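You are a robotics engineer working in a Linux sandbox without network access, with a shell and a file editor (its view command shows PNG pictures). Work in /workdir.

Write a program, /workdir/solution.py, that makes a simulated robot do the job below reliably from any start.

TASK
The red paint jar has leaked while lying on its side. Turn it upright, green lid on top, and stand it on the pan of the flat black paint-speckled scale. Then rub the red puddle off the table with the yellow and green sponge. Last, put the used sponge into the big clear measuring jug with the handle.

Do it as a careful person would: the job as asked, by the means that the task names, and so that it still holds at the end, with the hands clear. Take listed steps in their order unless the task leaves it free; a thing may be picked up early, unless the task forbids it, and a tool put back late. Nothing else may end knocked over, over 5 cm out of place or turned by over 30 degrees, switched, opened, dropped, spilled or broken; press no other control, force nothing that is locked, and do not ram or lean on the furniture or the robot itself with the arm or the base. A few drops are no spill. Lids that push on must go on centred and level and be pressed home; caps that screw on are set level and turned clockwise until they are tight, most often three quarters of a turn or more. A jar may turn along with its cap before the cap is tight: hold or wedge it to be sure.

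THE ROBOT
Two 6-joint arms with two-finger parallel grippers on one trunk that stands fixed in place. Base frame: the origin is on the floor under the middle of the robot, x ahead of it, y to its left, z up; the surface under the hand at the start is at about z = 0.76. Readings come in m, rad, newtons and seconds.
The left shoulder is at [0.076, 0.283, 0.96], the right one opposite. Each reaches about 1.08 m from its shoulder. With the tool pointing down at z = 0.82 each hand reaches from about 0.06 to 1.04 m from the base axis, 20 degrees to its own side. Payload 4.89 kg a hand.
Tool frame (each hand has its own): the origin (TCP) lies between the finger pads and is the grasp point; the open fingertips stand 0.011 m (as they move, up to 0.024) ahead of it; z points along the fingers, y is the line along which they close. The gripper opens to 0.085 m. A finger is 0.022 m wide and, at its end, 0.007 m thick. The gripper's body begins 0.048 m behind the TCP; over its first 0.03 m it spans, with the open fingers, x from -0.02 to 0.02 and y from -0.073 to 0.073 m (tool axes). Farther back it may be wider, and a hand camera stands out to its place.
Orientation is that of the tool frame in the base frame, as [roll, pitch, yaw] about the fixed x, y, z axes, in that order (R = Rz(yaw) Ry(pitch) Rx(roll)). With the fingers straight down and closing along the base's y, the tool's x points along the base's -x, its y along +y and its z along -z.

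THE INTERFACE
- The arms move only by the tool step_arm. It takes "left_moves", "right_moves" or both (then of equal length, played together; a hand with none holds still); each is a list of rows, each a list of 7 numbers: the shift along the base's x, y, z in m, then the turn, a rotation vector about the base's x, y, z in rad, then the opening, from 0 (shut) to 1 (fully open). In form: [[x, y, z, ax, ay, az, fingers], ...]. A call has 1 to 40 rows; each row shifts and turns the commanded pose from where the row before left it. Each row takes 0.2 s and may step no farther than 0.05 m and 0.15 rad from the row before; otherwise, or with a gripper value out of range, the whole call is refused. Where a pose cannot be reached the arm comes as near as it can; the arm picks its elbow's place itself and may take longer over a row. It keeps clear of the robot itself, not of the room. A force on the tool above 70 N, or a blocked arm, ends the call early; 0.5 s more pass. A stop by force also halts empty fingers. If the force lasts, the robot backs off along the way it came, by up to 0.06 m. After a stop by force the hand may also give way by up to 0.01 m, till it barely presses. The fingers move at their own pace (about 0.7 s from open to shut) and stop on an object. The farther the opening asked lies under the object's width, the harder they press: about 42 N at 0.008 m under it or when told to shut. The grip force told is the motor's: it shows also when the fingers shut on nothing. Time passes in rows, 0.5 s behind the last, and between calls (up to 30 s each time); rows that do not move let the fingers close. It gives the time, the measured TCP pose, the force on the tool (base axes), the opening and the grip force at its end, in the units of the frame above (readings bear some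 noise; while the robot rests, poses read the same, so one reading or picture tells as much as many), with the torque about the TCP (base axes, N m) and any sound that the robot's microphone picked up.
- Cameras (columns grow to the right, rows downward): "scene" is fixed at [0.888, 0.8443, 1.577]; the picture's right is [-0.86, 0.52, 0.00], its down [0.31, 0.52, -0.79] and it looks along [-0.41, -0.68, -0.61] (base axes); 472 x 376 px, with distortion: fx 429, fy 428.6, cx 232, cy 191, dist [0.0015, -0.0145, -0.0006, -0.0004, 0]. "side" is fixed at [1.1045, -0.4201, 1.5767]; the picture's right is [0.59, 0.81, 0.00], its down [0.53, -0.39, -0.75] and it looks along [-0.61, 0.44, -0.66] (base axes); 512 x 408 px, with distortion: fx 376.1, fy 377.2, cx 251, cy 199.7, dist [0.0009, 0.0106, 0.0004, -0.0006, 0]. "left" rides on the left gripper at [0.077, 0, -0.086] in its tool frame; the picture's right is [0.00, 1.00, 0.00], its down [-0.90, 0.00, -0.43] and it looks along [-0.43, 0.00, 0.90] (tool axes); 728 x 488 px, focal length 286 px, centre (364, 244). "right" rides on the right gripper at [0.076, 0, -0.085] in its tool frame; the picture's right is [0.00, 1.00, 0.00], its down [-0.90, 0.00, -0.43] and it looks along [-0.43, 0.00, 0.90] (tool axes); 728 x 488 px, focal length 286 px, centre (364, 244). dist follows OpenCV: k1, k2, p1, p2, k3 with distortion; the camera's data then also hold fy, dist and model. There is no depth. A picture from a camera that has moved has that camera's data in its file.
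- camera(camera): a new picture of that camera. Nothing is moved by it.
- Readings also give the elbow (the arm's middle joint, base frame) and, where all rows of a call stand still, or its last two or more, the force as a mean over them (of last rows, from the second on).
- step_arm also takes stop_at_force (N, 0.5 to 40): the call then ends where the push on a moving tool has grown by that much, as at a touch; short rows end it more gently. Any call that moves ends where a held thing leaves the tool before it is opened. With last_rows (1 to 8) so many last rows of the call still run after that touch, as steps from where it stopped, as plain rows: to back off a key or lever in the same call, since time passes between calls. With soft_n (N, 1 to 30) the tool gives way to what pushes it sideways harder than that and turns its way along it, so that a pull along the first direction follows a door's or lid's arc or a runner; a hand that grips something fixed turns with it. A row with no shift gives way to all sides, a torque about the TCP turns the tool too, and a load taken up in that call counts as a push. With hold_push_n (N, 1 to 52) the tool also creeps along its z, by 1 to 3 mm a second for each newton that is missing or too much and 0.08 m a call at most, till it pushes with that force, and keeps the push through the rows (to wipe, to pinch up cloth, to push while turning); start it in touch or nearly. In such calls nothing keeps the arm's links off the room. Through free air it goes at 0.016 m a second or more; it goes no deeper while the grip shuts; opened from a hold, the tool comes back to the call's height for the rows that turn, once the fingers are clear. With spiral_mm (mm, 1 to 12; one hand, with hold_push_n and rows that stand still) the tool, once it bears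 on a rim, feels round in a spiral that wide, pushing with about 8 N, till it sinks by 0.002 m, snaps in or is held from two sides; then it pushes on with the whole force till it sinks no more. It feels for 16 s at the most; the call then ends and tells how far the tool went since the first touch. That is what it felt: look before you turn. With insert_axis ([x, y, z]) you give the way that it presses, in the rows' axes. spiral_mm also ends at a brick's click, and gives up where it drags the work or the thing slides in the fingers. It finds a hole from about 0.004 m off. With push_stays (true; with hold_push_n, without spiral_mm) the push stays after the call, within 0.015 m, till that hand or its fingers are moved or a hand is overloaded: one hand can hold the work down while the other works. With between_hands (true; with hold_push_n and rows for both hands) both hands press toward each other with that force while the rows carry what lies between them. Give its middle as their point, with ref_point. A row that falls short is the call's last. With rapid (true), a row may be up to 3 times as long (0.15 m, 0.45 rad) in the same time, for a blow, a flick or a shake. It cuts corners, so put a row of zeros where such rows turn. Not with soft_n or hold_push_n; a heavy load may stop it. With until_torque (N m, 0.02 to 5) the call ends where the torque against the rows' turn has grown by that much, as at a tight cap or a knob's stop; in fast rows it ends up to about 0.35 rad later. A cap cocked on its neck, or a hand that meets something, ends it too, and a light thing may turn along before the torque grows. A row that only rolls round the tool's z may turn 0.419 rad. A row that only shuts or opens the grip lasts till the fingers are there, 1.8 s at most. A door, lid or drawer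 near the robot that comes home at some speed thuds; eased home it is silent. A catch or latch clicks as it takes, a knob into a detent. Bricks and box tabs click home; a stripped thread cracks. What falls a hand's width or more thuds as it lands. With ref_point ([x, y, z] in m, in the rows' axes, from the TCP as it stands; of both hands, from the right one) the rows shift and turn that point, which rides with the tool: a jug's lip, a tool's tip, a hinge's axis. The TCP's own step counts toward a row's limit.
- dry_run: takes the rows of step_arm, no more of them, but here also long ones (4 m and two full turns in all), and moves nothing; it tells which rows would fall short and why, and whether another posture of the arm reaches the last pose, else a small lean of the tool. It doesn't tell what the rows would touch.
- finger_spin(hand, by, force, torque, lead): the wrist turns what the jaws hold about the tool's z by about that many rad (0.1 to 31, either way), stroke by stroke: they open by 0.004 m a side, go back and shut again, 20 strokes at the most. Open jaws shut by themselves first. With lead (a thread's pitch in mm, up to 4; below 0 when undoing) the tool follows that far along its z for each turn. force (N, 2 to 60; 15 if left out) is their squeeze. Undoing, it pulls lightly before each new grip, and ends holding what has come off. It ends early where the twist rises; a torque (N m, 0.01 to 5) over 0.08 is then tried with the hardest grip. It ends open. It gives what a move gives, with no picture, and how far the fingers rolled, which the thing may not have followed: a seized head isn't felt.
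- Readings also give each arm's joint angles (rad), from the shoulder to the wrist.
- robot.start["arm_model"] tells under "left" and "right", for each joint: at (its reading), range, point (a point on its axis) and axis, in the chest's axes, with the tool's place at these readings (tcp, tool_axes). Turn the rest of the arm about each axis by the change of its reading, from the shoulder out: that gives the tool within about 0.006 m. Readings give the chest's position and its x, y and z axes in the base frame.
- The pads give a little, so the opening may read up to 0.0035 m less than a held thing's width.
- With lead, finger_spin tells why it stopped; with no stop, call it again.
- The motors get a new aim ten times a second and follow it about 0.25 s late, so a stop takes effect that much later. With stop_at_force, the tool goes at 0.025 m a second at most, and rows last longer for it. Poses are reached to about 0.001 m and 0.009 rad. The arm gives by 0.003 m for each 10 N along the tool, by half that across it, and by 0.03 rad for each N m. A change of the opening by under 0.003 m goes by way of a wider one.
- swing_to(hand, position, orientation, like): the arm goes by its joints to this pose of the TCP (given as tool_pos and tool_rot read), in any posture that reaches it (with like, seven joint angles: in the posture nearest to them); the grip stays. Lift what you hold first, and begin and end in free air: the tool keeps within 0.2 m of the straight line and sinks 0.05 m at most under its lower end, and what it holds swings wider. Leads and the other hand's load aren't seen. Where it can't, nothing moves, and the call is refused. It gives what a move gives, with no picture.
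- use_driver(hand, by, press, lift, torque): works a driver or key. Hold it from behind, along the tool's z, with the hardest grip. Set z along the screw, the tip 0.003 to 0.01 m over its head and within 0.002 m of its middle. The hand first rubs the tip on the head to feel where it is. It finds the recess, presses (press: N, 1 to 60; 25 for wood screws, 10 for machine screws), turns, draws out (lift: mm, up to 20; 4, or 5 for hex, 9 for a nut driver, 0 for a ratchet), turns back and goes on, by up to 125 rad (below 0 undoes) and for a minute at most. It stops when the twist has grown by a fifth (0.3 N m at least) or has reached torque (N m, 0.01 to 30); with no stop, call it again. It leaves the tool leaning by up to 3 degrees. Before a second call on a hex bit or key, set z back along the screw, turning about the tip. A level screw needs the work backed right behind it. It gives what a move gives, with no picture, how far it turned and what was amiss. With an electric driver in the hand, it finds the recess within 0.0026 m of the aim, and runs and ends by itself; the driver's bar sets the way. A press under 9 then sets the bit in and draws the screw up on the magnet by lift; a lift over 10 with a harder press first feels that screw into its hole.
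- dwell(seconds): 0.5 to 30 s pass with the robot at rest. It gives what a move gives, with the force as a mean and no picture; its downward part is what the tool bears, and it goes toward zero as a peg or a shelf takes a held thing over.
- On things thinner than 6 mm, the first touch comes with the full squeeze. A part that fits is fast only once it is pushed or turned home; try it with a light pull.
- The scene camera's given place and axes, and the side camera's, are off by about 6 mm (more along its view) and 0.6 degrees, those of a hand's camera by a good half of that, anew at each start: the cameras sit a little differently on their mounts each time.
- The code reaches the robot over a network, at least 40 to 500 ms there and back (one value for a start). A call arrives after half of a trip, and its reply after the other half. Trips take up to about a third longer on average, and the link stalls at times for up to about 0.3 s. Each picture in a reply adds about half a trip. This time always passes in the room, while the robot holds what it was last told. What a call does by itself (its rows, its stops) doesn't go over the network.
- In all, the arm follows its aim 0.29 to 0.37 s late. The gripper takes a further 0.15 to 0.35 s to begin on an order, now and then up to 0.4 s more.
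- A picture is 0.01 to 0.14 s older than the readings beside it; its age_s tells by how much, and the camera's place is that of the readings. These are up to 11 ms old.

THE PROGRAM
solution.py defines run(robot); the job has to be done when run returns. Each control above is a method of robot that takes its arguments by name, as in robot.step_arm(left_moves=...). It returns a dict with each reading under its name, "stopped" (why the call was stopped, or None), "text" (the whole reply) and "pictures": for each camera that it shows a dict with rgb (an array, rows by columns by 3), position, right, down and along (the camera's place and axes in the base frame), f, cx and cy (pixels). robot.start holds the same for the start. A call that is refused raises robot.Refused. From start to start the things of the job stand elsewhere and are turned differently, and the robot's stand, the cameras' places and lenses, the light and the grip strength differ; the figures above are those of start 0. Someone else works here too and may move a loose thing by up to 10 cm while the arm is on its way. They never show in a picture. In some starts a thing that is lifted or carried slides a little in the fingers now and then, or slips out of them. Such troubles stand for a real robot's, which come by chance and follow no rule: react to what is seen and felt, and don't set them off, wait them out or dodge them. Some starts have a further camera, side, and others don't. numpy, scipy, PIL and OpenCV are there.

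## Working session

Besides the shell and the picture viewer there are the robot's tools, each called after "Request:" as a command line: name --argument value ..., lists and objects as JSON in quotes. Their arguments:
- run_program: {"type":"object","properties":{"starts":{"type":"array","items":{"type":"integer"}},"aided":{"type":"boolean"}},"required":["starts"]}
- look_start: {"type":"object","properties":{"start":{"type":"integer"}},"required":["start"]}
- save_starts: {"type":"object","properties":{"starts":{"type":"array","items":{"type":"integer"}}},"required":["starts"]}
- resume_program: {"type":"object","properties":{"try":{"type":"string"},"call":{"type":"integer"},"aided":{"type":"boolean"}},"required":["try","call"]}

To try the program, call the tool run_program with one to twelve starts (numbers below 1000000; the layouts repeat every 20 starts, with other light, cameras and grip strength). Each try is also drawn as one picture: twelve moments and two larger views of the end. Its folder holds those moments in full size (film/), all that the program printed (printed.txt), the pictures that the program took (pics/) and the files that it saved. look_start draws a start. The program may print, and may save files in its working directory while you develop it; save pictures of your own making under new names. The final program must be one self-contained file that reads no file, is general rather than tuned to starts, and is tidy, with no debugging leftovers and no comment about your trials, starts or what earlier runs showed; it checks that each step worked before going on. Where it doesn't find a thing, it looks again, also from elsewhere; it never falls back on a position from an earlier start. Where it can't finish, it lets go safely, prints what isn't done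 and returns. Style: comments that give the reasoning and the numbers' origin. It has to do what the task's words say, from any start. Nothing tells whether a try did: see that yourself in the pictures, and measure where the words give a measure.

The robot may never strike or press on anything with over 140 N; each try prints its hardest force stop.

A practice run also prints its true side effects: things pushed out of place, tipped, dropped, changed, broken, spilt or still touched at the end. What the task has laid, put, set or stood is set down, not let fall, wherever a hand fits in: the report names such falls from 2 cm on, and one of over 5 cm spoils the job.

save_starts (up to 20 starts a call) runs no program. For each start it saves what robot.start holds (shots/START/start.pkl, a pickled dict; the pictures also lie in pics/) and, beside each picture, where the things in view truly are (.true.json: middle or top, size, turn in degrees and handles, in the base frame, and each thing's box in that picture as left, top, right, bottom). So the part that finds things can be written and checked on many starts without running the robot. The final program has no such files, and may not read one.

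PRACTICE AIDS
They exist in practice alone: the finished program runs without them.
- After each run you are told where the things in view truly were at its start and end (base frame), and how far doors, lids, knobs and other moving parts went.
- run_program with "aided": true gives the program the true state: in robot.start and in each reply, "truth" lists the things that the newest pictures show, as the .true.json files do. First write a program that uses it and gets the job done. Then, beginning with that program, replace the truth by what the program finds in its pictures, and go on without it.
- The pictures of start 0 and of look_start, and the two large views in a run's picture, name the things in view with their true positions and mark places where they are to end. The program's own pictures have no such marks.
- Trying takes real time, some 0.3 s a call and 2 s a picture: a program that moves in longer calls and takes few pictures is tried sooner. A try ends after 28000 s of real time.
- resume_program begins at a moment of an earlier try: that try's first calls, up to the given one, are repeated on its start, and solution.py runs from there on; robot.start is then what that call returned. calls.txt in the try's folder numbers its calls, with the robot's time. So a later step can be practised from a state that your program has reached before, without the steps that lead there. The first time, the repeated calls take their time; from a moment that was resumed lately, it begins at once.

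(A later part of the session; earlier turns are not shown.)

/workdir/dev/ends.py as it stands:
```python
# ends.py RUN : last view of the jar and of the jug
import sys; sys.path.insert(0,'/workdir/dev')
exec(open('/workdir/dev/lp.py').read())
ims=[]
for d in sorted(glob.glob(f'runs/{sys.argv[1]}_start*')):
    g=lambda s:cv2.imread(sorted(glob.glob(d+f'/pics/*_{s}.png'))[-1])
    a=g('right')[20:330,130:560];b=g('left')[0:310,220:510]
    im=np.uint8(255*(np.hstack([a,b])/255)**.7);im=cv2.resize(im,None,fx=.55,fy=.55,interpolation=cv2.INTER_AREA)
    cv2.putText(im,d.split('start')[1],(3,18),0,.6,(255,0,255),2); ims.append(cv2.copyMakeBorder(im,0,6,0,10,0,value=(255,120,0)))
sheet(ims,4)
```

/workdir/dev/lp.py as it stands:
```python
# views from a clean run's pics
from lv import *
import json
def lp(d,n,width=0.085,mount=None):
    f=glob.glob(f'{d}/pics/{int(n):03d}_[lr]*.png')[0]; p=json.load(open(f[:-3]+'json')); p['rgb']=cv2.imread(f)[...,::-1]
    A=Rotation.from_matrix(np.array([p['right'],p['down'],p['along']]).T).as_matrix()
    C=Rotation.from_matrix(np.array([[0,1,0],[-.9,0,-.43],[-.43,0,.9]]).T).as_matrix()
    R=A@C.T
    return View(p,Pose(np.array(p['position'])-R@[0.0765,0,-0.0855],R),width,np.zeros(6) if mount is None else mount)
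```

View /workdir/dev/v.png

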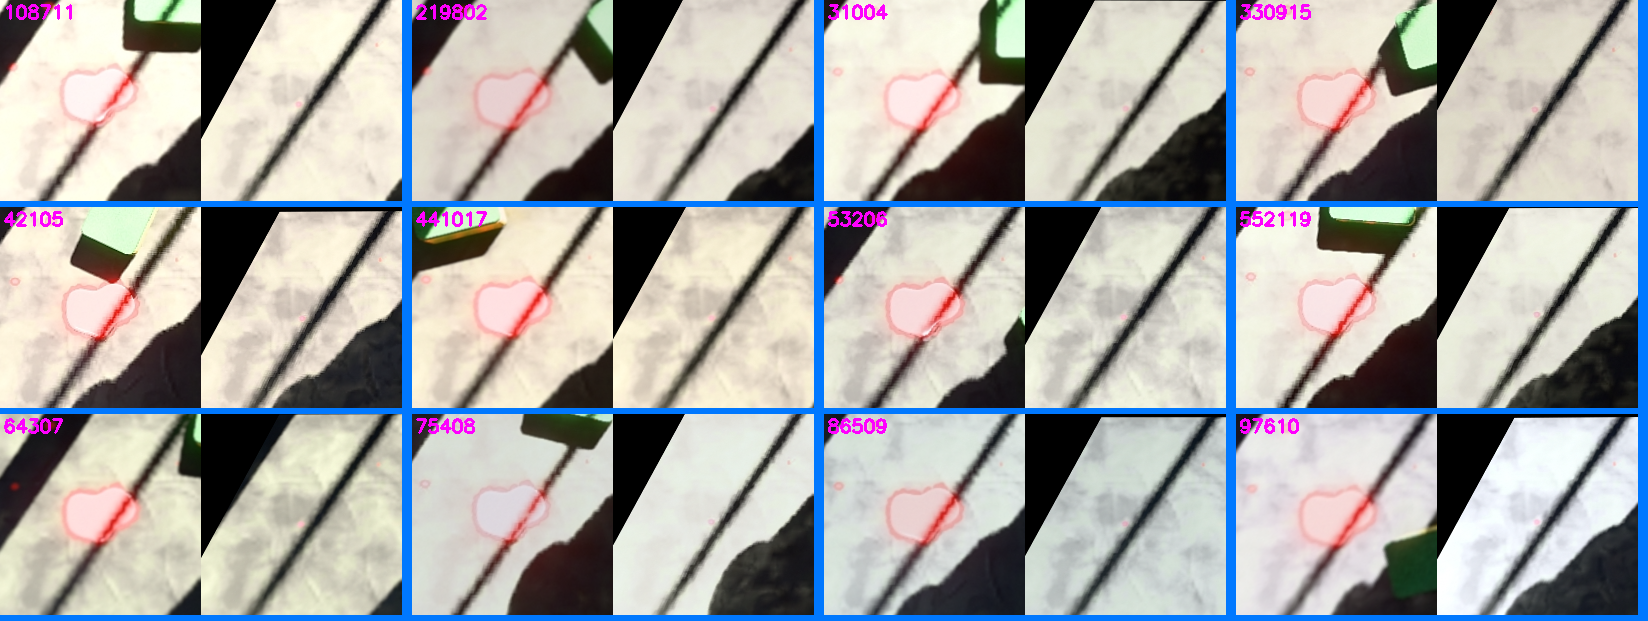

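```bash
cd /workdir && cat solution.py
```

```text
"""Stand the red paint jar on the scale, rub its puddle off the table, put the sponge in the jug.

Lengths are in metres and in the base frame, unless a comment names another frame.
"""
import contextlib
import itertools
from collections import namedtuple

import cv2
import numpy as np
from scipy.optimize import least_squares, minimize
from scipy.spatial.transform import Rotation

X, Y, Z = np.eye(3)
DOWN = np.diag([-1.0, 1.0, -1.0])  # fingers straight down, closing along y, camera on the near side
TABLE = 0.76                       # height of the work surface
FULL_OPENING = 0.085

# The things' own measures. Where they stand and how they are turned is always found in the pictures.
JAR_HALF_WIDTH, JAR_HALF_LENGTH = 0.0365, 0.063
JAR_WEIGHT = 5.1                   # newtons; the sponge's is too small to feel
SPONGE_HALF = np.array([0.045, 0.030, 0.016])
SCALE_HALF = np.array([0.110, 0.085])
PAN_TOP = TABLE + 0.018
PAN_SHIFT = 0.018                  # the pan's middle lies this far from the scale's, away from the display
JUG_RADIUS, JUG_RIM = 0.060, TABLE + 0.145


def turn(axis, degrees):
    return Rotation.from_euler(axis, degrees, degrees=True).as_matrix()


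def heading(vector):
    return np.degrees(np.arctan2(vector[1], vector[0]))


def wrap(degrees, period=360):
    return (degrees + period / 2) % period - period / 2


def at_height(point, z):
    return np.array([point[0], point[1], z])


def level_distance(a, b):
    return np.hypot(a[0] - b[0], a[1] - b[1])


def box(xs, ys, zs):
    return np.array(list(itertools.product(xs, ys, zs)), float)


Pose = namedtuple("Pose", "place axes")


def carry(pose, points):
    """Points given in a pose's own frame, in the base frame."""
    return np.asarray(points) @ pose.axes.T + pose.place


def chain(outer, inner):
    return Pose(carry(outer, inner.place), outer.axes @ inner.axes)


def inverse(pose):
    return Pose(-pose.place @ pose.axes, pose.axes.T)


# ---------------------------------------------------------------- pictures

class View:
    """A picture of a hand camera, with the geometry that links pixels and places."""

    def __init__(self, picture, tool, width, mount):
        self.rgb = np.ascontiguousarray(picture["rgb"])
        self.focal = picture["f"]
        self.centre = np.array([picture["cx"], picture["cy"]])
        axes = np.array([picture["right"], picture["down"], picture["along"]], float).T
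        self.told = Pose(np.array(picture["position"], float), Rotation.from_matrix(axes).as_matrix())
        self.tool = tool
        self.remount(mount)
        self.r, self.g, self.b = cv2.split(self.rgb.astype(np.float32))
        self.hue, self.sat, self.val = cv2.split(cv2.cvtColor(self.rgb.astype(np.float32), cv2.COLOR_RGB2HSV))
        # In the sun all colours are pale. What remains is R against G, beyond the light's own cast.
        self.sunlit = (self.val > 170) & (self.sat < 0.45)
        self.white = (self.val > 250) & (self.sat < 0.08)  # overexposed, so it says little
        cast = np.median((self.r - self.g)[self.sunlit]) if self.sunlit.any() else 0
        self.blush = cv2.blur(self.r - self.g, (3, 3))
        self.blush -= np.clip(self.blush, *sorted((0, np.clip(cast, -12, 20))))
        self.clear = np.ones(self.rgb.shape[:2], np.uint8)
        for side in (-1, 1):  # the hand's own pads and links show nothing of the room
            inner = side * width / 2
            self.hide(carry(tool, box((-0.013, 0.013), (inner, inner + side * 0.015), (-0.03, 0.026 - 0.15 * width))))
            self.hide(carry(tool, np.vstack([box((-0.02, 0.02), (inner + side * 0.004, inner + side * 0.03), (-0.025,)),
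                                             box((-0.02, 0.02), (side * 0.015, side * 0.08), (-0.07,))])))
        self.hide(carry(tool, box((-0.02, 0.022), (-0.04, 0.04), (-0.048,))))

    def remount(self, mount):
        """Apply the camera's mounting error: a shift and a rotation vector in its own axes."""
        self.place = carry(self.told, mount[:3])
        self.axes = self.told.axes @ Rotation.from_rotvec(mount[3:]).as_matrix()

    def project(self, points):
        local = (np.asarray(points) - self.place) @ self.axes
        return self.centre + self.focal * local[..., :2] / np.maximum(local[..., 2:], 0.01)

    def rays(self, pixels):
        flat = (np.asarray(pixels, float) - self.centre) / self.focal
        rays = np.concatenate([flat, np.ones_like(flat[..., :1])], -1) @ self.axes.T
        return rays / np.linalg.norm(rays, axis=-1, keepdims=True)

    def on_level(self, pixels, z):
        rays = self.rays(pixels)
        return self.place + rays * (z - self.place[2]) / np.minimum(rays[..., 2:], -1e-3)

    def pixel_area(self, place):
        return (np.linalg.norm(place - self.place) / self.focal) ** 2

    def outline(self, points):
        """The convex outline of these points, in sixteenths of a pixel."""
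        return cv2.convexHull(np.round(self.project(points) * 16).astype(np.int32))

    def hide(self, points):
        cv2.fillConvexPoly(self.clear, self.outline(points), 0, shift=4)

    def hues(self, low, high):
        return (self.hue - low) % 360 <= high - low


class Plan:
    """A square grid on a level plane, onto which pictures are laid as seen from straight above."""

    def __init__(self, middle, z, half, cell):
        self.z, self.cell = z, cell
        self.corner = np.asarray(middle[:2]) - half
        steps = np.arange(round(2 * half / cell) + 1)
        self.points = self.place(np.dstack(np.meshgrid(steps, steps)))

    def place(self, cells):
        xy = self.corner + np.asarray(cells, float) * self.cell
        return np.concatenate([xy, np.full_like(xy[..., :1], self.z)], -1)

    def lay(self, view, image):
        return cv2.remap(image, view.project(self.points).astype(np.float32), None, cv2.INTER_LINEAR)

    def seen(self, view):
        return cv2.erode(self.lay(view, view.clear), np.ones((5, 5))) > 0

    def peak(self, image, radius):
        """The highest value within this radius of the grid's middle, and its place."""
        near = np.linalg.norm(self.points - self.points.mean((0, 1)), axis=2) <= radius
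        _, value, _, cell = cv2.minMaxLoc(image, np.uint8(near))
        return value, self.place(cell)


def find_mount(views, middle):
    """The camera's mounting error, from views of the same things with the hand turned differently.

    Two rays to one feature must meet. Returns None if too few features agree to fix six numbers.
    """
    plan, sift, features = Plan(middle, PAN_TOP, 0.4, 0.001), cv2.SIFT_create(contrastThreshold=0.02), []
    for view in views:
        grey = np.uint8(16 * np.sqrt(plan.lay(view, view.g)))  # the root brings out the dark table
        keys, looks = sift.detectAndCompute(grey, cv2.erode(np.uint8(plan.seen(view)), np.ones((11, 11))))
        if len(keys) > 1:
            features.append((view, plan.place([key.pt for key in keys]), looks))
    pairs = []
    for (a, places_a, looks_a), (b, places_b, looks_b) in itertools.combinations(features, 2):
        near = np.uint8(np.linalg.norm(places_a[:, None] - places_b, axis=2) < 0.05)
        best = [m[0] for m in cv2.BFMatcher().knnMatch(looks_a, looks_b, 2, mask=near)
                if len(m) == 2 and m[0].distance < 0.7 * m[1].distance]
        if best:
            pairs.append((a, a.project(places_a[[m.queryIdx for m in best]]),
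                          b, b.project(places_b[[m.trainIdx for m in best]])))
    if not pairs:
        return None
    spread = np.array([0.003, 0.003, 0.008, 0.006, 0.006, 0.006])  # the mounts' stated tolerance

    def misses(error):
        for view in views:
            view.remount(error * spread)
        pixels = []
        for a, pixels_a, b, pixels_b in pairs:
            rays_b, base = b.rays(pixels_b), b.place - a.place
            across_a, across_b = np.cross(base, a.rays(pixels_a)), np.cross(base, rays_b)
            pixels.append(a.focal * (across_a * rays_b).sum(1) / np.sqrt((across_a ** 2 + across_b ** 2).sum(1)))
        return np.concatenate(pixels)

    error = np.zeros(6)
    for tolerance in (4, 2, 1, 0.5):  # pixels; tightened stepwise so that false matches drop out
        error = least_squares(lambda e: np.r_[misses(e) / tolerance, e], error, loss="cauchy").x
    return error * spread if (abs(misses(error)) < 0.7).sum() > 100 else None


# ---------------------------------------------------------------- jar and sponge: solids of two colours

def ring(half_x, half_y, z, squareness):
    """A superellipse: 2 gives a circle, higher numbers a rectangle with ever sharper corners."""
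    angle = np.linspace(0, 2 * np.pi, 32, endpoint=False)
    c, s = np.cos(angle), np.sin(angle)
    reach = (abs(c) ** squareness + abs(s) ** squareness) ** (-1 / squareness)
    return np.c_[half_x * reach * c, half_y * reach * s, np.full_like(c, z)]


def jar_votes(view):
    """Per pixel, how much it speaks for the jar's body, for its lid, and for the ring around them.

    A dim red may be the jar's dark side, but also the glow that it throws onto the table.
    """
    reddish = view.hues(-35, 16) & (view.sat > 0.45) & (view.val > 45)
    red = reddish & view.hues(-18, 16) & (view.val > 80)
    pink = view.sunlit & (view.blush > 12) & view.hues(-40, 25)
    green = view.hues(75, 172) & (view.sat > 0.25) & (view.val > 14) & (view.val < 170)
    mint = view.sunlit & (view.blush < -7)
    label = view.hues(16, 75) & (view.sat > 0.15) & (view.sat < 0.6) & ~view.sunlit
    body = np.select([red, pink, reddish, view.white, (green | label) & (view.val > 50), view.sunlit],
                     [1, 0.8, 0.1, 0, 0.3, -0.4], -0.8)
    lid = np.select([red | pink, green | mint, view.white | label], [-1.5, 1.2, 0], -1)
    return red | pink, (body, lid, -1.0 * (red | pink))


def burnt_foam(view):
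    """Sunlit foam is burnt out to white, and differs from other glare only by the yellow glow around it."""
    level = cv2.blur(np.minimum(view.r, view.g), (3, 3))
    top, foam = max(cv2.erode(level, disc(4)).max(), 210), np.zeros(level.shape, bool)
    for under in (2, 5, 8):  # the sunlit table may be almost as bright
        labels, areas, _ = blobs(cv2.morphologyEx(np.uint8(level > top - under), cv2.MORPH_OPEN, disc(2)))
        border = np.int32(cv2.dilate(np.float32(labels), disc(4))) * (labels == 0)
        glow, length = (np.bincount(border.ravel(), w, len(areas)) for w in ((level - view.b).ravel(), None))
        foam |= (labels > 0) & (glow > 34 * length)[labels]
    return foam


def sponge_votes(view):
    """Per pixel, how much it speaks for the yellow foam, the green pad, and the ring around them.

    The pad is deep green in the shade and pale mint in the sun. The jars' lids are a greyer green,
    the pad's glow on the table a yellower one. Paint tubes are a purer yellow than the foam, and
    the carpet a browner one.
    """
    excess = view.g - np.maximum(view.r, view.b)
    deep = (excess > 12) & (view.sat > 0.75 - view.val / 300) & (view.val > 28)
    mint = view.sunlit & (view.blush < -7) & ((view.g > view.b + 3) | (view.g > 245))
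    green = mint | (deep & (view.hues(116, 160) | (view.hues(95, 160) & (view.val > 110))))
    greenish = view.hues(85, 165) & (excess > 6)
    yellowish = view.hues(26, 75) & (view.sat > 0.4) & (view.val > 35)
    paint = yellowish & (view.sat > 0.85) & (view.val > 100)
    yellow = (yellowish & ~paint & (view.hue > 39) & (view.val > 80)) | burnt_foam(view)
    foam = np.select([green | paint, yellow, yellowish, view.val > 225], [-1, 1, 0.3, -0.05], -0.6)
    pad = np.select([green, greenish | view.white, view.val > 225], [1, 0, -0.4], -0.8)
    return green | yellow, (foam, pad, -1.0 * (green | yellow | paint))


# A solid's own z runs from its lower to its upper part. A stance is a way to rest on a level
# surface: the solid's axes, and the height of its middle over that surface.
Solid = namedtuple("Solid", "lower upper halo votes stances")
Sighting = namedtuple("Sighting", "place axes stance quality")

JAR = Solid(
    lower=np.vstack([ring(r, r, z, n) for r, z, n in (
        (0.032, -0.063, 3.2), (0.0365, -0.055, 3.2), (0.0365, 0.030, 3.2), (0.033, 0.043, 2.6))]),
    upper=np.vstack([ring(0.034, 0.034, z, 2) for z in (0.045, 0.066)]),
    halo=np.vstack([ring(0.045, 0.045, z, 3.2) for z in (-0.070, 0.060)]),
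    votes=jar_votes,
    stances={"lying": (turn("y", -90), JAR_HALF_WIDTH),  # unturned, the lid points to the robot
             "upright": (np.eye(3), JAR_HALF_LENGTH)})
SPONGE = Solid(
    lower=np.vstack([ring(*SPONGE_HALF[:2], z, 9) for z in (-0.016, 0.009)]),
    upper=np.vstack([ring(*SPONGE_HALF[:2], z, 9) for z in (0.009, 0.016)]),
    halo=np.vstack([ring(0.055, 0.040, z, 9) for z in (-0.022, 0.022)]),
    votes=sponge_votes,
    stances={"flat": (np.eye(3), SPONGE_HALF[2]),
             "flipped": (turn("x", 180), SPONGE_HALF[2]),
             "on its side": (turn("x", 90), SPONGE_HALF[1]),
             "on its end": (turn("z", 90) @ turn("y", 90), SPONGE_HALF[0])})


class Match:
    """Rates poses of a solid by drawing it over the pictures and adding up the pixels' votes."""

    def __init__(self, solid, views, anchor=None):
        self.solid, self.views, self.seeds, self.votes = solid, views, [], []
        self.anchor = anchor  # if given, pixels keep the size that they have at this place
        for view in views:
            seed, votes = solid.votes(view)
            self.seeds.append(np.uint8(seed) * view.clear)
            self.votes.append([np.float32(vote * view.clear) for vote in votes])

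    def tally(self, pose):
        """The votes and the area of the solid in view, both in square metres at its distance."""
        lower, upper, halo = (carry(pose, part) for part in self.solid[:3])
        total = area = 0.0
        for view, votes in zip(self.views, self.votes):
            parts = [(0, lower), (1, upper)]
            if (view.place - upper[0]) @ pose.axes[:, 2] < 0:  # the nearer part is drawn last
                parts.reverse()
            outlines = [(i, view.outline(points)) for i, points in [(2, halo)] + parts]
            corners = np.vstack([outline[:, 0] for _, outline in outlines]) // 16
            left, top = np.maximum(corners.min(0), 0)
            right, bottom = np.minimum(corners.max(0) + 2, view.clear.shape[::-1])
            if left >= right or top >= bottom:
                continue
            drawing = np.full((bottom - top, right - left), 3, np.uint8)
            for i, outline in outlines:
                cv2.fillConvexPoly(drawing, outline - np.int32([left, top]) * 16, i, shift=4)
            pixel = view.pixel_area(pose.place if self.anchor is None else self.anchor)
            total += pixel * sum(vote[top:bottom, left:right][drawing == i].sum() for i, vote in enumerate(votes))
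            area += pixel * view.clear[top:bottom, left:right][drawing < 2].sum()
        return total, area

    def improve(self, pose_of, guess, steps, rounds):
        """Climb from the guess to the best numbers nearby; those with a step of 0 stay as they are."""
< truncated lines 313-986 >
...nd.move(shifted(grasp, 0.03 * Z), 0.015, within=0.002)
        hand.approach(grasp, within=0.005)
        hand.take(JAR, jar, 0)
        hand.lift(0.02)

    def put_on_pan(self):
        hand, axes = self.right, self.right.pose.axes
        hand.track_load()
        hand.move(self.carry_pose(chain(hand.pose, hand.hold).place, axes), 0.01)
        for _ in range(3):
            pan = self.pan()
            hand.approach(self.carry_pose(pan, axes))  # a jar that has slid down would catch on the scale
            views = [hand.hide_in(self.left.look(), body=True), hand.hide_in(hand.look())]
            if not self.find("scale", views, pan, 0.15):
                hand.move(self.carry_pose(self.stage, axes), 0.02)
                self.locate("scale", self.left)
                self.watch_pan()
            elif level_distance(self.pan(), pan) < 0.015:
                return self.put_jar_down()
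        hand.move(self.carry_pose(self.stage, axes), 0.02)
        raise Setback("the scale doesn't stay in one place")

    def lay_jar(self, right_here):
        """Get rid of the jar: where it is if it has barely left the ground, else on free table."""
        hand = self.right
        jar = chain(hand.pose, hand.hold)
        hangs = hand.force[2] < -JAR_WEIGHT / 2 and hand.air_under_load(self.level_at(jar.place)) > 0.03
        if hangs and not right_here:
            axis = jar.axes[:, 2]
            levelling, _ = Rotation.align_vectors([Z if axis[2] > 0.85 else axis * (X + Y)], [axis])
            hand.move(self.carry_pose(self.stage, levelling.as_matrix() @ hand.pose.axes), 0.015)
        self.put_jar_down()

    def put_jar_down(self):
        hand = self.right
        hand.set_down(self.level_at(chain(hand.pose, hand.hold).place))
        self.seen["jar"] = Sighting(*chain(hand.pose, hand.hold), "set down", 0)
        hand.release()
        hand.back_off(0.12)

    # ---- the sponge

    def free_spot(self):
        """Bare table between the puddle and the scale, where the sponge can be handed over or laid down."""
        puddle = self.seen["puddle"].place
        return np.array([puddle[0], min(puddle[1] + 0.11, self.pan()[1] - 0.26), TABLE])

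    def sponge_yaws(self, hand, sponge, closing):
        """The hand's two turns that close along this direction; first the one whose camera has room."""
        def room(yaw):
            camera = sponge.place + 0.09 * tilted(yaw, 0)[:, 0]
            gaps = [level_distance(camera, self.seen[name].place) - JUG_RADIUS
                    for name in ("jar", "jug") if name in self.seen]
            return min(gaps + [0.04]) - 1e-5 * abs(yaw)

        yaw = wrap(heading(closing) - 90)
        return sorted((yaw, wrap(yaw + 180)), key=room, reverse=True)

    def take_sponge(self, hand, sponge):
        """From above: lying, across its width and with the fingertips well off the table; on end, by its top."""
        on_end = sponge.stance == "on its end"
        closing = 2 if on_end else 1
        top = sponge.place[2] + SPONGE.stances[sponge.stance][1]
        self.make_way(hand, sponge.place)
        over = hand.travel(*(Pose(at_height(sponge.place, top + 0.045), tilted(yaw, 0))
                             for yaw in self.sponge_yaws(hand, sponge, sponge.axes[:, closing])))
        sponge = self.confirm("sponge", hand.look())
        askew = wrap(heading(sponge.axes[:, closing]) - heading(over.axes[:, 1]), 180)
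        grasp = Pose(at_height(sponge.place, top - 0.002), turn("z", askew) @ over.axes)
        hand.approach(shifted(grasp, 0.025 * Z))
        hand.approach(grasp, within=0.005)
        hand.take(SPONGE, sponge, SPONGE_BY_THICKNESS if on_end else SPONGE_BY_WIDTH)
        hand.lift(0.03)

    def carry_sponge(self, hand, goal):
        """Low over the table, unless the scale with the jar or the jug is near the way."""
        way = np.linspace(hand.pose.place, goal.place, 10)
        obstacles = [self.seen[name].place for name in ("scale", "jug") if name in self.seen]
        if any(level_distance(a, b) < 0.16 for a, b in itertools.product(way, obstacles)):
            hand.travel(goal)
        else:
            if abs(heading(-hand.pose.axes[:, 0]) - heading(-goal.axes[:, 0])) > 150:
                hand.move(Pose(way[5], DOWN), 0.02)
            hand.move(goal, 0.02)

    def lay_sponge(self, hand):
        spot = self.free_spot()
        self.make_way(hand, spot)
        self.carry_sponge(hand, Pose(spot + (hand.hold.place[2] + 0.07) * Z, DOWN))
        hand.set_down(TABLE)
        self.seen["sponge"] = Sighting(*chain(hand.pose, hand.hold), "set down", 0)
        hand.release()
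        hand.back_off(0.06)

    def tip_over(self, hand, sponge):
        """Lay a standing sponge onto its foam side by a push against the top of its green side."""
        green = sponge.axes[:, 2]
        top = at_height(sponge.place, sponge.place[2] + SPONGE.stances[sponge.stance][1])
        self.make_way(hand, sponge.place)
        hand.rise(hand.clear_height())
        hand.grip(0.1)
        start = hand.travel(*(Pose(top + 0.045 * green + 0.03 * Z, tilted(yaw, 0))
                              for yaw in self.sponge_yaws(hand, sponge, green)))
        if hand.feel_to(shifted(start, -0.022 * Z), 4) < 0.005:
            hand.feel_to(shifted(hand.pose, -0.07 * green), 6)
        hand.rise(hand.clear_height())
        hand.grip(1)

    def fetch_sponge(self, sponge):
        """Work toward having the sponge in the right hand, lying flat; True once it is."""
        hand = self.right if sponge.place[1] < 0.2 else self.left
        self.make_way(hand, sponge.place)
        if not hand.reaches(*hand.route(Pose(sponge.place + 0.1 * Z, DOWN))):
            hand = self.other(hand)
        if sponge.stance in ("on its side", "on its end"):
            self.tip_over(hand, sponge)
            return False
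        self.take_sponge(hand, sponge)
        if hand is self.left:
            self.lay_sponge(hand)
        return hand is self.right

    # ---- the puddle

    def wipe_puddle(self):
        """One round of work on the puddle; True once the table is seen to be clean."""
        hand = self.right
        if self.dirty is None:
            self.dirty = self.locate("puddle")
        if not hand.load and not self.fetch_sponge(self.locate("sponge")):
            return False
        self.rub(self.dirty)
        puddle = self.seen["puddle"]
        hand.move(Pose(puddle.place + [0.03, 0.14, 0.125], DOWN), 0.02)  # the held sponge hides what lies under it
        traces = find_traces(hand.hide_in(hand.look()), puddle)
        if not traces or 0.8 * self.dirty.area < traces.area < 3e-4:  # a speck that rubbing doesn't shrink is old
            return True
        self.dirty = traces
        return False

    def rub(self, patch):
        """Blot the middle, then rub across it, slowly at first: a fast sponge only pushes the paint along."""
        hand = self.right
        self.carry_sponge(hand, Pose(patch.place - DOWN @ hand.hold.place * X + 0.06 * Z, DOWN))
        hand.set_down(TABLE)
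        if hand.pose.place[2] > TABLE + 0.046:  # well held, it touches with the TCP 0.037 over the table
            raise Setback("the fingers hold only the sponge's edge")
        # The sponge's length lies along x; what of the patch it doesn't span is rubbed in side lanes.
        # It goes at least 0.02 beyond the patch all round, since glare may hide the paint's edge.
        lane, sweep = max(patch.half[0] - SPONGE_HALF[0], 0) + 0.02, max(patch.half[1], 0.03) + 0.005
        rows, here = [np.zeros(6)] * 20, np.zeros(3)
        for lane_x, pace in [(0, 0.005)] + [(x, 0.01) for x in (0, -lane, lane, -lane, lane, 0)]:
            for corner in (np.array([lane_x, sweep, 0]), np.array([lane_x, -sweep, 0])):
                count = int(np.linalg.norm(corner - here) / pace) + 1
                rows += [np.r_[corner - here, 0, 0, 0] / count] * count
                here = corner
        rows += [np.r_[-here, 0, 0, 0] / 6] * 6
        while rows:
            stopped = hand.play(rows[:40], hold_push_n=7)
            rows = rows[40:]
            if stopped or hand.pose.place[2] < TABLE + 0.024:  # the fingertips would scrape the table
                raise Setback("the sponge has shifted in the fingers")
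        hand.lift(0.03)

    # ---- the jug

    def stow_sponge(self):
        """One round of work on putting the sponge away; True once it is seen in the jug."""
        if not self.right.load and not self.left.load:
            if self.sponge_in_jug():
                return True
            sponge = self.locate("sponge")
            if sponge.stance == "on its end":
                self.take_sponge(self.left, sponge)
            elif not self.fetch_sponge(sponge):
                return False
        if self.right.load:
            self.hand_over()
        self.lower_into_jug()
        return False

    def hand_over(self):
        """The right hand offers the sponge at 45 degrees, and the left takes its upper end across its thickness.

        Only the left arm reaches the jug, and only hanging from its end does the sponge reach the jug's floor.
        """
        giver, taker = self.right, self.left
        self.carry_sponge(giver, Pose(self.free_spot() + 0.07 * Z, DOWN))
        giver.track_load()
        giver.move(Pose(self.free_spot() + 0.095 * Z, turn("x", 45) @ tilted(90, 0)), 0.02)
        sponge, axes = chain(giver.pose, giver.hold), turn("x", -45) @ DOWN
        grasp = aimed(sponge.place, SPONGE_HALF[0] + 0.001, axes)  # the shut fingertips reach 0.022 onto it
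        taker.grip(0.75)
        taker.travel(shifted(grasp, -0.16 * axes[:, 2]))
        taker.move(shifted(grasp, -0.04 * axes[:, 2]), 0.02, within=0.002)
        giver.rest()
        taker.approach(grasp)
        taker.take(SPONGE, sponge, SPONGE_BY_THICKNESS)
        giver.release(0.9)
        giver.back_off(0.10)
        taker.hold = find_held(SPONGE, giver.look(), taker.pose, taker.hold, may_turn=True)
        giver.grip(1)

    def lower_into_jug(self):
        hand = self.left
        hand.move(Pose(at_height(hand.pose.place, hand.clear_height()), DOWN), 0.02)
        for attempt in range(4):
            jug = self.locate("jug", hand) if attempt or "jug" not in self.seen else self.seen["jug"]
            self.make_way(hand, jug.place)
            over = hand.travel(Pose(at_height(jug.place, JUG_RIM + 0.115), DOWN))
            jug = find_jug([hand.hide_in(hand.look())], jug.place, 0.006)
            if not jug or jug.quality < 0.25:
                continue
            over = Pose(at_height(jug.place, over.place[2]), DOWN)
            hand.move(over, within=0.0015)
            # Deeper than 0.02 under the rim, the fingers' links have no room to open clear of the sponge.
            if hand.feel_to(Pose(at_height(jug.place, JUG_RIM - 0.02), DOWN), 2.5, pace=0.005) < 0.012:
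                return self.leave_in_jug(over)
            hand.move(over, 0.015)
        raise Setback("the sponge doesn't go into the jug")

    def leave_in_jug(self, over):
        """Open as far as the jug has room, and see that the sponge stays behind.

        Its edge may catch on a fingertip; lifted out like that, it would fall from a height.
        """
        hand, low = self.left, self.left.pose
        self.seen["sponge"] = Sighting(*chain(low, hand.hold), "set down", 0)
        for _ in range(5):
            hand.release(0.6)
            if hand.width < 0.6 * FULL_OPENING - 0.002:  # wedged in the rim, the links would lift the jug
                hand.grip(hand.width / FULL_OPENING - 0.06)
            near = sponge_under_hand(hand.look())
            hand.move(shifted(low, 0.045 * Z), 0.015)
            if sponge_under_hand(hand.look()) <= 0.75 * near:  # left behind, it shrinks to 0.6 in the picture
                hand.move(over, 0.015)
                return hand.grip(1)
            hand.move(shifted(low, 0.015 * Z), 0.01)
            hand.grip(0)  # a hard pinch squeezes the edge off the fingertip
            hand.move(low, 0.005)
        hand.take(SPONGE, chain(hand.pose, hand.hold), 0)
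        hand.move(over, 0.015)
        raise Setback("the sponge clings to the fingers")

    def sponge_in_jug(self):
        jug = self.locate("jug", self.left)
        self.left.travel(Pose(at_height(jug.place, JUG_RIM + 0.115) + 0.06 * X, DOWN))
        return sponge_shows(self.left.look(), at_height(jug.place, TABLE + 0.06), 0.045) > 8e-4

    # ---- the whole

    def let_go(self, right_here):
        """Set down what the hands still hold, open them, and get them clear."""
        for hand in (self.left, self.right):
            if hand.load is JAR:
                self.lay_jar(right_here)
            elif hand.load is SPONGE:
                self.lay_sponge(hand)
            elif hand.opening < 1 or hand.pose.place[2] < hand.clear_height():
                hand.release(max(hand.opening, min(hand.width / FULL_OPENING + 0.15, 1)))
                hand.back_off(0.04)
                hand.rise(hand.clear_height())
                hand.grip(1)

    def recover(self):
        """True once both hands are empty and clear."""
        for attempt in range(4):
            try:
                self.let_go(right_here=attempt > 1)
                return True
            except Setback as setback:
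                print(f"While letting go: {setback}.")
        return False

    def persist(self, work):
        """Repeat a round of work until it reports its step done."""
        for _ in range(10):
            try:
                if work():
                    return
            except Setback as setback:
                print(f"Trying again: {setback}.")
                if not self.recover():
                    raise GiveUp("the hands can't get free") from setback
        raise GiveUp("too many tries failed")

    def look_around(self):
        self.survey(self.left, ["jug"])
        if "jug" not in self.seen:
            with contextlib.suppress(GiveUp):  # it is looked for again when it is needed
                self.locate("jug", self.left)
        self.survey(self.right, ["scale", "sponge", "jar", "puddle"])
        return True

    def withdraw(self):
        self.left.park()
        self.right.park()
        return True


def run(robot):
    job = Job(robot)
    steps = [("look around", job.look_around), ("stand the jar on the scale", job.stand_jar),
             ("rub the puddle off", job.wipe_puddle), ("put the sponge into the jug", job.stow_sponge),
             ("see that the jar still stands", job.stand_jar), ("withdraw", job.withdraw)]
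    try:
        while steps:
            job.persist(steps[0][1])
            steps.pop(0)
        print("Done: the jar stands on the scale, the puddle is gone and the sponge is in the jug.")
    except (GiveUp, robot.Refused) as reason:
        job.recover()
        print(f"Not done: {', '.join(name for name, _ in steps)} ({reason}).")
```

```bash
cd /workdir && python dev/ends.py 030 && cp dev/v.png dev/v_ends030.png; sed -n 313,660p solution.py
```

```text
        moves = np.diag(steps)[np.nonzero(steps)]
        simplex = np.vstack([np.zeros(len(moves)), np.eye(len(moves))])
        result = minimize(lambda s: -self.tally(pose_of(guess + s @ moves))[0], simplex[0], method="Nelder-Mead",
                          options={"initial_simplex": simplex, "maxfev": rounds, "xatol": 0.02, "fatol": 1.0})
        return -result.fun, guess + result.x @ moves

    def quality(self, pose):
        """About 0.6 to 0.9 for the right thing; under 40 square cm in view count as missing votes."""
        total, area = self.tally(pose)
        return total / max(area, 0.004)

    def patches(self):
        """Where the largest patches of the solid's colour lie."""
        found = []
        for view, seed in zip(self.views, self.seeds):
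            solid_colour = cv2.morphologyEx(seed, cv2.MORPH_OPEN, np.ones((3, 3)))
            _, _, stats, middles = cv2.connectedComponentsWithStats(solid_colour)
            for pixels, middle in zip(stats[1:, cv2.CC_STAT_AREA], middles[1:]):
                place = view.on_level(middle, TABLE + 0.04)
                found.append((pixels * view.pixel_area(place), place))
        return [place for area, place in sorted(found, key=lambda f: -f[0]) if area > 4e-4]


def find_solid(solid, views, near, radius, level_at):
    """The best resting pose of the solid within this radius, or None.

    level_at gives the height of what lies under a place, which is known better than it can be seen.
    """
    match, places = Match(solid, views), []
    for place in match.patches():
        if level_distance(place, near) < radius and all(level_distance(place, p) > 0.04 for p in places):
            places.append(place)

    def resting(stance):
        """Poses by x, y and yaw."""
        axes, height = solid.stances[stance]
        return lambda p: Pose(at_height(p, level_at(p[:2]) + height), turn("z", p[2]) @ axes)

    trials = [(0, np.array([*place[:2], yaw]), stance)
              for place, stance, yaw in itertools.product(places[:6], solid.stances, range(0, 360, 60))]
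    for steps, rounds, keep in (([0.015, 0.015, 20], 30, 10), ([0.005, 0.005, 8], 100, 1)):
        trials = [(*match.improve(resting(stance), guess, steps, rounds), stance) for _, guess, stance in trials]
        trials = sorted(trials, key=lambda t: -t[0])[:keep]
    if not trials:
        return None
    _, best, stance = trials[0]
    return refit(match, Sighting(*resting(stance)(best), stance, 0))


def refit(match, before):
    """The solid in the same stance and at the same height as before, and near it; else None."""
    def moved(p):
        return Pose(before.place + [p[0], p[1], 0], turn("z", p[2]) @ before.axes)

    best = np.zeros(3)
    for steps in ([0.006, 0.006, 8], [-0.002, -0.002, -3]):
        _, best = match.improve(moved, best, steps, 120)
    quality = match.quality(moved(best))
    return Sighting(*moved(best), before.stance, quality) if quality > 0.4 else None


def find_held(solid, view, tool, hold, may_turn=False):
    """How the solid sits in the tool's frame: as before, unless the picture clearly shows otherwise.

    Between flat pads it can only slide along the tool's x and z, by 0.03 at most before it falls,
    and turn about its y. The turn shows only to a camera that looks from the side.
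    """
    def slid(p):
        spin = turn("y", p[2])
        return Pose(spin @ hold.place + np.clip([p[0], 0, p[1]], -0.03, 0.03), spin @ hold.axes)

    match, best = Match(solid, [view], carry(tool, hold.place)), np.zeros(3)
    for size in (1, -0.5):
        steps = size * np.array([0.008, 0.008, 10 * may_turn])
        _, best = match.improve(lambda p: chain(tool, slid(p)), best, steps, 120)
    before, now = (match.quality(chain(tool, pose)) for pose in (hold, slid(best)))
    return slid(best) if now > max(before + 0.08, 0.5) and abs(best[:2]).max() < 0.03 else hold


def sponge_under_hand(view):
    """How many pixels show the sponge where it would hang from the fingertips."""
    window = np.zeros_like(view.clear)
    space = np.vstack([ring(0.045, 0.045, z, 2) for z in (0.02, 0.11)])
    cv2.fillConvexPoly(window, view.outline(carry(view.tool, space)), 1, shift=4)
    return (sponge_votes(view)[0] * window * view.clear).sum()


def crowded_side(view, jar):
    """The direction in which another jar or tube lies where a finger must go, or None."""
    plan = Plan(jar.place, jar.place[2] - 0.015, 0.1, 0.002)
    foreign = (view.hues(30, 70) | view.hues(195, 275)) & (view.sat > 0.72) & (view.val > 70)
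    foreign = cv2.morphologyEx(plan.lay(view, np.uint8(foreign) * view.clear), cv2.MORPH_OPEN, disc(1)) > 0
    offsets, across = plan.points - jar.place, np.cross(Z, jar.axes[:, 2])
    beside = foreign & (abs(offsets @ jar.axes[:, 2] - 0.01) < 0.035)
    # An open finger's back lies 0.056 from the middle; its link bulges out a little more.
    cells = {side: (beside & (abs(offsets @ across * side - 0.052) < 0.016)).sum() for side in (-1, 1)}
    side = max(cells, key=cells.get)
    return side * across if cells[side] * plan.cell ** 2 > 1.5e-4 else None


# ---------------------------------------------------------------- scale, puddle and jug

def blobs(mask):
    """Each pixel's blob, and the blobs' areas and longest sides in pixels."""
    _, labels, stats, _ = cv2.connectedComponentsWithStats(np.uint8(mask))
    return labels, stats[:, cv2.CC_STAT_AREA], stats[:, 2:4].max(1)


def disc(radius):
    return cv2.getStructuringElement(cv2.MORPH_ELLIPSE, (2 * radius + 1,) * 2)


def find_scale(views, near, radius, before):
    """The scale's pose, x pointing from its display over its pan, or None.

    Black on a dark table, it is told by its small bright specks; the grey display marks its front.
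    A jar or a hand may hide the display, so the front stays within 60 degrees of where it was before.
    """
    plan = Plan(near, PAN_TOP, radius + 0.15, 0.002)
    specks, display, count = (np.zeros(plan.points.shape[:2], np.float32) for _ in range(3))
    for view in views:
        seen = plan.seen(view)
        value, sat = plan.lay(view, view.val), plan.lay(view, view.sat)
        ground = cv2.medianBlur(np.uint8(value), 15).astype(float)
        labels, _, longest = blobs((value > 1.3 * ground + 15) & (value * sat > 22) & (ground < 90))
        speck = (labels > 0) & (longest[labels] < 16)
        dense = cv2.morphologyEx(cv2.dilate(np.uint8(speck), disc(1)), cv2.MORPH_CLOSE, disc(15)) > 0
        specks += seen * np.select([dense, value > 150], [1, -0.2], -0.7)
        display += seen * ((value > 70) & (sat < 0.3))
        count += seen
    specks, display = specks / np.maximum(count, 1), display / np.maximum(count, 1)
    grid = Plan((0, 0), 0, 0.15, plan.cell).points
    best = (0, None)
    for yaw in heading(before.axes[:, 0]) + np.arange(-60, 61, 3) if before else range(0, 360, 3):
        x, y, _ = np.moveaxis(grid @ turn("z", yaw), 2, 0)
        top = (abs(x) < SCALE_HALF[0]) & (abs(y) < SCALE_HALF[1])
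        window = (abs(x + 0.086) < 0.013) & (abs(y) < 0.035)
        frame = (abs(x + 0.086) < 0.023) & (abs(y) < 0.045)
        rating = (cv2.filter2D(specks, -1, np.float32(top & ~window), borderType=cv2.BORDER_CONSTANT)
                  + cv2.filter2D(display, -1, np.float32(4.0 * window - 2.0 * frame), borderType=cv2.BORDER_CONSTANT))
        value, place = plan.peak(rating / top.sum(), radius)
        if value > best[0]:
            best = (value, Pose(place, turn("z", yaw)))
    return Sighting(*best[1], "flat", best[0]) if best[0] > 0.25 else None


Patch = namedtuple("Patch", "place half area")  # its middle, its half extents along x and y, its area


def patch_of(plan, cells):
    low, high = plan.points[cells].min(0), plan.points[cells].max(0)
    return Patch((low + high) / 2, (high - low)[:2] / 2, cells.sum() * plan.cell ** 2)


def painted(view, plan, tint):
    """The cells that show red paint: in the sun, by this many grey levels of tint over the bare table.

    Red lifts R over G and R + B over 2 G; a warm or cool light lifts only one of the two. In the
    shade only full red counts, since sunlit paint throws a red glow there.
    """
    r, g, b = (plan.lay(view, cv2.GaussianBlur(c, (0, 0), 1)) for c in (view.r, view.g, view.b))
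    seen, red, blue = plan.seen(view), r - g, b - g
    lit = (r > 150) & (g > 100)
    bare = seen & lit & (abs(red) + abs(blue) < 60)
    cast = (np.median(red[bare]), np.median(blue[bare])) if bare.sum() > 100 else (0, 0)
    pink = lit & (red - cast[0] + np.minimum(blue - cast[1], 0) > tint) & (blue < 0.4 * red + 10)
    return seen & (pink | ((r > 70) & (r > 2.5 * g) & (abs(blue) < 0.3 * red)))


def find_puddle(views, near, radius):
    """The largest flat red patch, or None. Tall red things part between the views and drop out."""
    plan = Plan(near, TABLE, radius, 0.002)
    count = sum(np.int32(plan.seen(view)) for view in views)
    red = sum(np.int32(painted(view, plan, 20)) for view in views)
    # In the sun its middle glares white and only its rim shows, with gaps.
    rim = cv2.morphologyEx(np.uint8(red > 0.7 * count), cv2.MORPH_CLOSE, disc(10))
    outlines, _ = cv2.findContours(rim, cv2.RETR_EXTERNAL, cv2.CHAIN_APPROX_NONE)
    filled = cv2.drawContours(np.zeros_like(rim), [cv2.convexHull(o) for o in outlines], -1, 1, cv2.FILLED)
    labels, areas, _ = blobs(cv2.morphologyEx(filled, cv2.MORPH_OPEN, disc(4)))
    areas[0] = 0
    return patch_of(plan, labels == areas.argmax()) if areas.max() * plan.cell ** 2 > 8e-4 else None


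def find_traces(view, wiped):
    """What paint still shows in and around the wiped patch, or None. Specks under 1 square cm are old stains."""
    plan = Plan(wiped.place, TABLE, wiped.half.max() + 0.03, 0.001)
    within = (abs(plan.points - wiped.place)[..., :2] < wiped.half + 0.025).all(2)
    labels, areas, _ = blobs(cv2.morphologyEx(np.uint8(painted(view, plan, 9) & within), cv2.MORPH_OPEN, disc(1)))
    traces = (labels > 0) & (areas[labels] * plan.cell ** 2 > 1e-4)
    return patch_of(plan, traces) if traces.any() else None


def find_jug(views, near, radius):
    """The middle of the jug's rim, or None: a circle of its size, at its height, milky grey inside."""
    plan = Plan(near, JUG_RIM, radius + 0.07, 0.001)
    x, y, _ = np.moveaxis(Plan((0, 0), 0, 0.066, plan.cell).points, 2, 0)
    reach = np.maximum(np.hypot(x, y), 1e-6)
    band, inside = np.exp(-((reach - JUG_RADIUS) / 0.0015) ** 2), reach < JUG_RADIUS - 0.005

    def gather(image, weights):
        return cv2.filter2D(np.float32(image), -1, np.float32(weights), borderType=cv2.BORDER_CONSTANT)

    rim = rim_seen = milky = inside_seen = 0
    for view in views:
        seen, value = plan.seen(view), plan.lay(view, view.val)
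        light = np.log(value + 15)
        # Only sharp edges count, not a lamp's sheen; a faint one counts almost as much as a harsh one.
        slope_y, slope_x = np.gradient(cv2.GaussianBlur(light, (0, 0), 1) - cv2.GaussianBlur(light, (0, 0), 5))
        weight = seen / (np.hypot(slope_x, slope_y) + 0.015)
        rim = rim - gather(slope_x * weight, band * x / reach) - gather(slope_y * weight, band * y / reach)
        milky = milky + gather(seen & (plan.lay(view, view.sat) < 0.4) & (value > 25) & (value < 170), inside)
        rim_seen, inside_seen = rim_seen + gather(seen, band), inside_seen + gather(seen, inside)
    enough = 0.5 * (len(views) + 0.5)  # a circle mostly out of view is not trusted
    rating = rim / np.maximum(rim_seen, enough * band.sum()) * milky / np.maximum(inside_seen, 1)
    value, place = plan.peak(rating, radius)
    return Sighting(place, np.eye(3), "upright", value) if value > 0.2 else None


def sponge_shows(view, place, radius):
    """The area, in square metres, of the sponge's colours around this place."""
    plan = Plan(place, place[2], radius, 0.002)
    within = np.linalg.norm(plan.points - place, axis=2) < radius
    return (plan.lay(view, np.uint8(sponge_votes(view)[0]) * view.clear) * within).sum() * plan.cell ** 2


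# ---------------------------------------------------------------- hands

class Setback(Exception):
    """A step did not work as meant; a fresh look and another try may mend it."""


class OutOfReach(Setback):
    """The arm can't get there; nothing was moved."""


class GiveUp(Exception):
    """The job can't be finished."""


def tilted(yaw, tilt):
    """The tool turned by yaw, its fingers swung from straight down toward that heading by tilt."""
    return turn("z", yaw) @ turn("y", -tilt) @ DOWN


def aimed(point, distance, axes):
    """The tool pose that points at this place from this far."""
    return Pose(np.asarray(point) - distance * axes[:, 2], axes)


def shifted(pose, by):
    return Pose(pose.place + by, pose.axes)


class Hand:
    """One arm with its gripper and camera. Moves go from the measured pose, so errors don't add up."""

    def __init__(self, robot, side):
        self.robot, self.side = robot, side
        self.sign = 1 if side == "left" else -1  # the way along y to its own side
        self.home = np.array([0.5, 0.05 + 0.37 * self.sign, 1.14])  # out of the other hand's way and view
        self.mount = np.zeros(6)
        self.opening = 1.0
        self.load = None  # the solid that it holds
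        self.hold = None  # and that solid's pose in the tool's frame
        self.read(robot.start)

    def read(self, reply):
        side = self.side
        self.pose = Pose(np.array(reply[side + "_tool_pos"]),
                         Rotation.from_euler("xyz", reply[side + "_tool_rot"]).as_matrix())
        self.width, self.squeeze = reply[side + "_gripper_width"], reply[side + "_gripper_force"]
        self.force = np.array(reply.get(side + "_mean force", reply[side + "_ft_force"]))

    def feels_load(self):
        """Something keeps the fingers apart: they press, yet are not shut."""
        return self.squeeze > 1.5 and self.width > 0.012

    def touches(self):
        """The force differs from the load's weight by over twice what it does in free air."""
        return np.linalg.norm(self.force + (self.load is JAR) * JAR_WEIGHT * Z) > 3.5

    def play(self, rows, **options):
        """Run rows of shift and turn; returns why they were stopped, or None."""
        stopped = None
        while rows and not stopped:
            moves = [[*map(float, row), self.opening] for row in rows[:40]]
            reply = self.robot.step_arm(**{self.side + "_moves": moves}, **options)
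            self.read(reply)
            rows, stopped = rows[40:], reply["stopped"]
        if self.load and not self.feels_load():
            self.load = None
            raise Setback(f"the {self.side} hand lost what it held")
        return stopped

    def rest(self, rows=3):
        self.play([np.zeros(6)] * rows)

    def steps_to(self, start, goal):
        return np.r_[goal.place - start.place, Rotation.from_matrix(goal.axes @ start.axes.T).as_rotvec()]

    def reaches(self, *poses):
        rows = [[*map(float, self.steps_to(a, b)), self.opening] for a, b in zip((self.pose,) + poses, poses)]
        try:
            reply = self.robot.dry_run(**{self.side + "_moves": rows})
        except self.robot.Refused:
            return False
        return self.side + " hand would fall short" not in reply

    def go(self, goal, pace, **options):
        """Rows of at most this length and 0.12 rad toward the goal, and two more to settle."""
        whole = self.steps_to(self.pose, goal)
        count = int(max(np.linalg.norm(whole[:3]) / pace, np.linalg.norm(whole[3:]) / 0.12)) + 1
        return self.play([whole / count] * count + [np.zeros(6)] * 2, **options)

    def move(self, goal, pace=0.04, within=0.008):
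        """Straight to the goal through free air; what is left over is moved once or twice more."""
        for _ in range(3):
            stopped = self.go(goal, pace)
            if stopped and "left the tool" not in stopped:
                raise Setback(f"the {self.side} arm was stopped: {stopped}")
            if self.touches():
                raise Setback(f"the {self.side} hand or its load bears on something")
            miss = self.steps_to(self.pose, goal)
            if np.linalg.norm(miss[:3]) < within and np.linalg.norm(miss[3:]) < 0.05:
                return
        if np.linalg.norm(miss[:3]) > 0.01 or np.linalg.norm(miss[3:]) > 0.1:
            raise Setback(f"the {self.side} arm fell short of its goal")

    def feel_to(self, goal, force, pace=0.004):
        """Slowly toward the goal until something pushes back; returns how far it stayed from it."""
        self.go(goal, pace, stop_at_force=force)
        return np.linalg.norm(goal.place - self.pose.place)

    def approach(self, goal, within=0.008):
        """To the goal where something may be in the way; 4 N from above neither tips nor harms it."""
        if self.feel_to(goal, 4) > within:
            raise Setback(f"the {self.side} hand met something on its way")

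    def rise(self, z):
        if self.pose.place[2] < z - 0.005:
            self.move(Pose(at_height(self.pose.place, z), self.pose.axes), 0.02)

    def clear_height(self):
        """The height at which the fingers, and a sponge in them, pass over the jar and the jug."""
        return JUG_RIM + (0.125 if self.load else 0.06)

    def route(self, goal):
        """Up, over and down to the goal. A wide turn goes by way of the wrist's middle position."""
```

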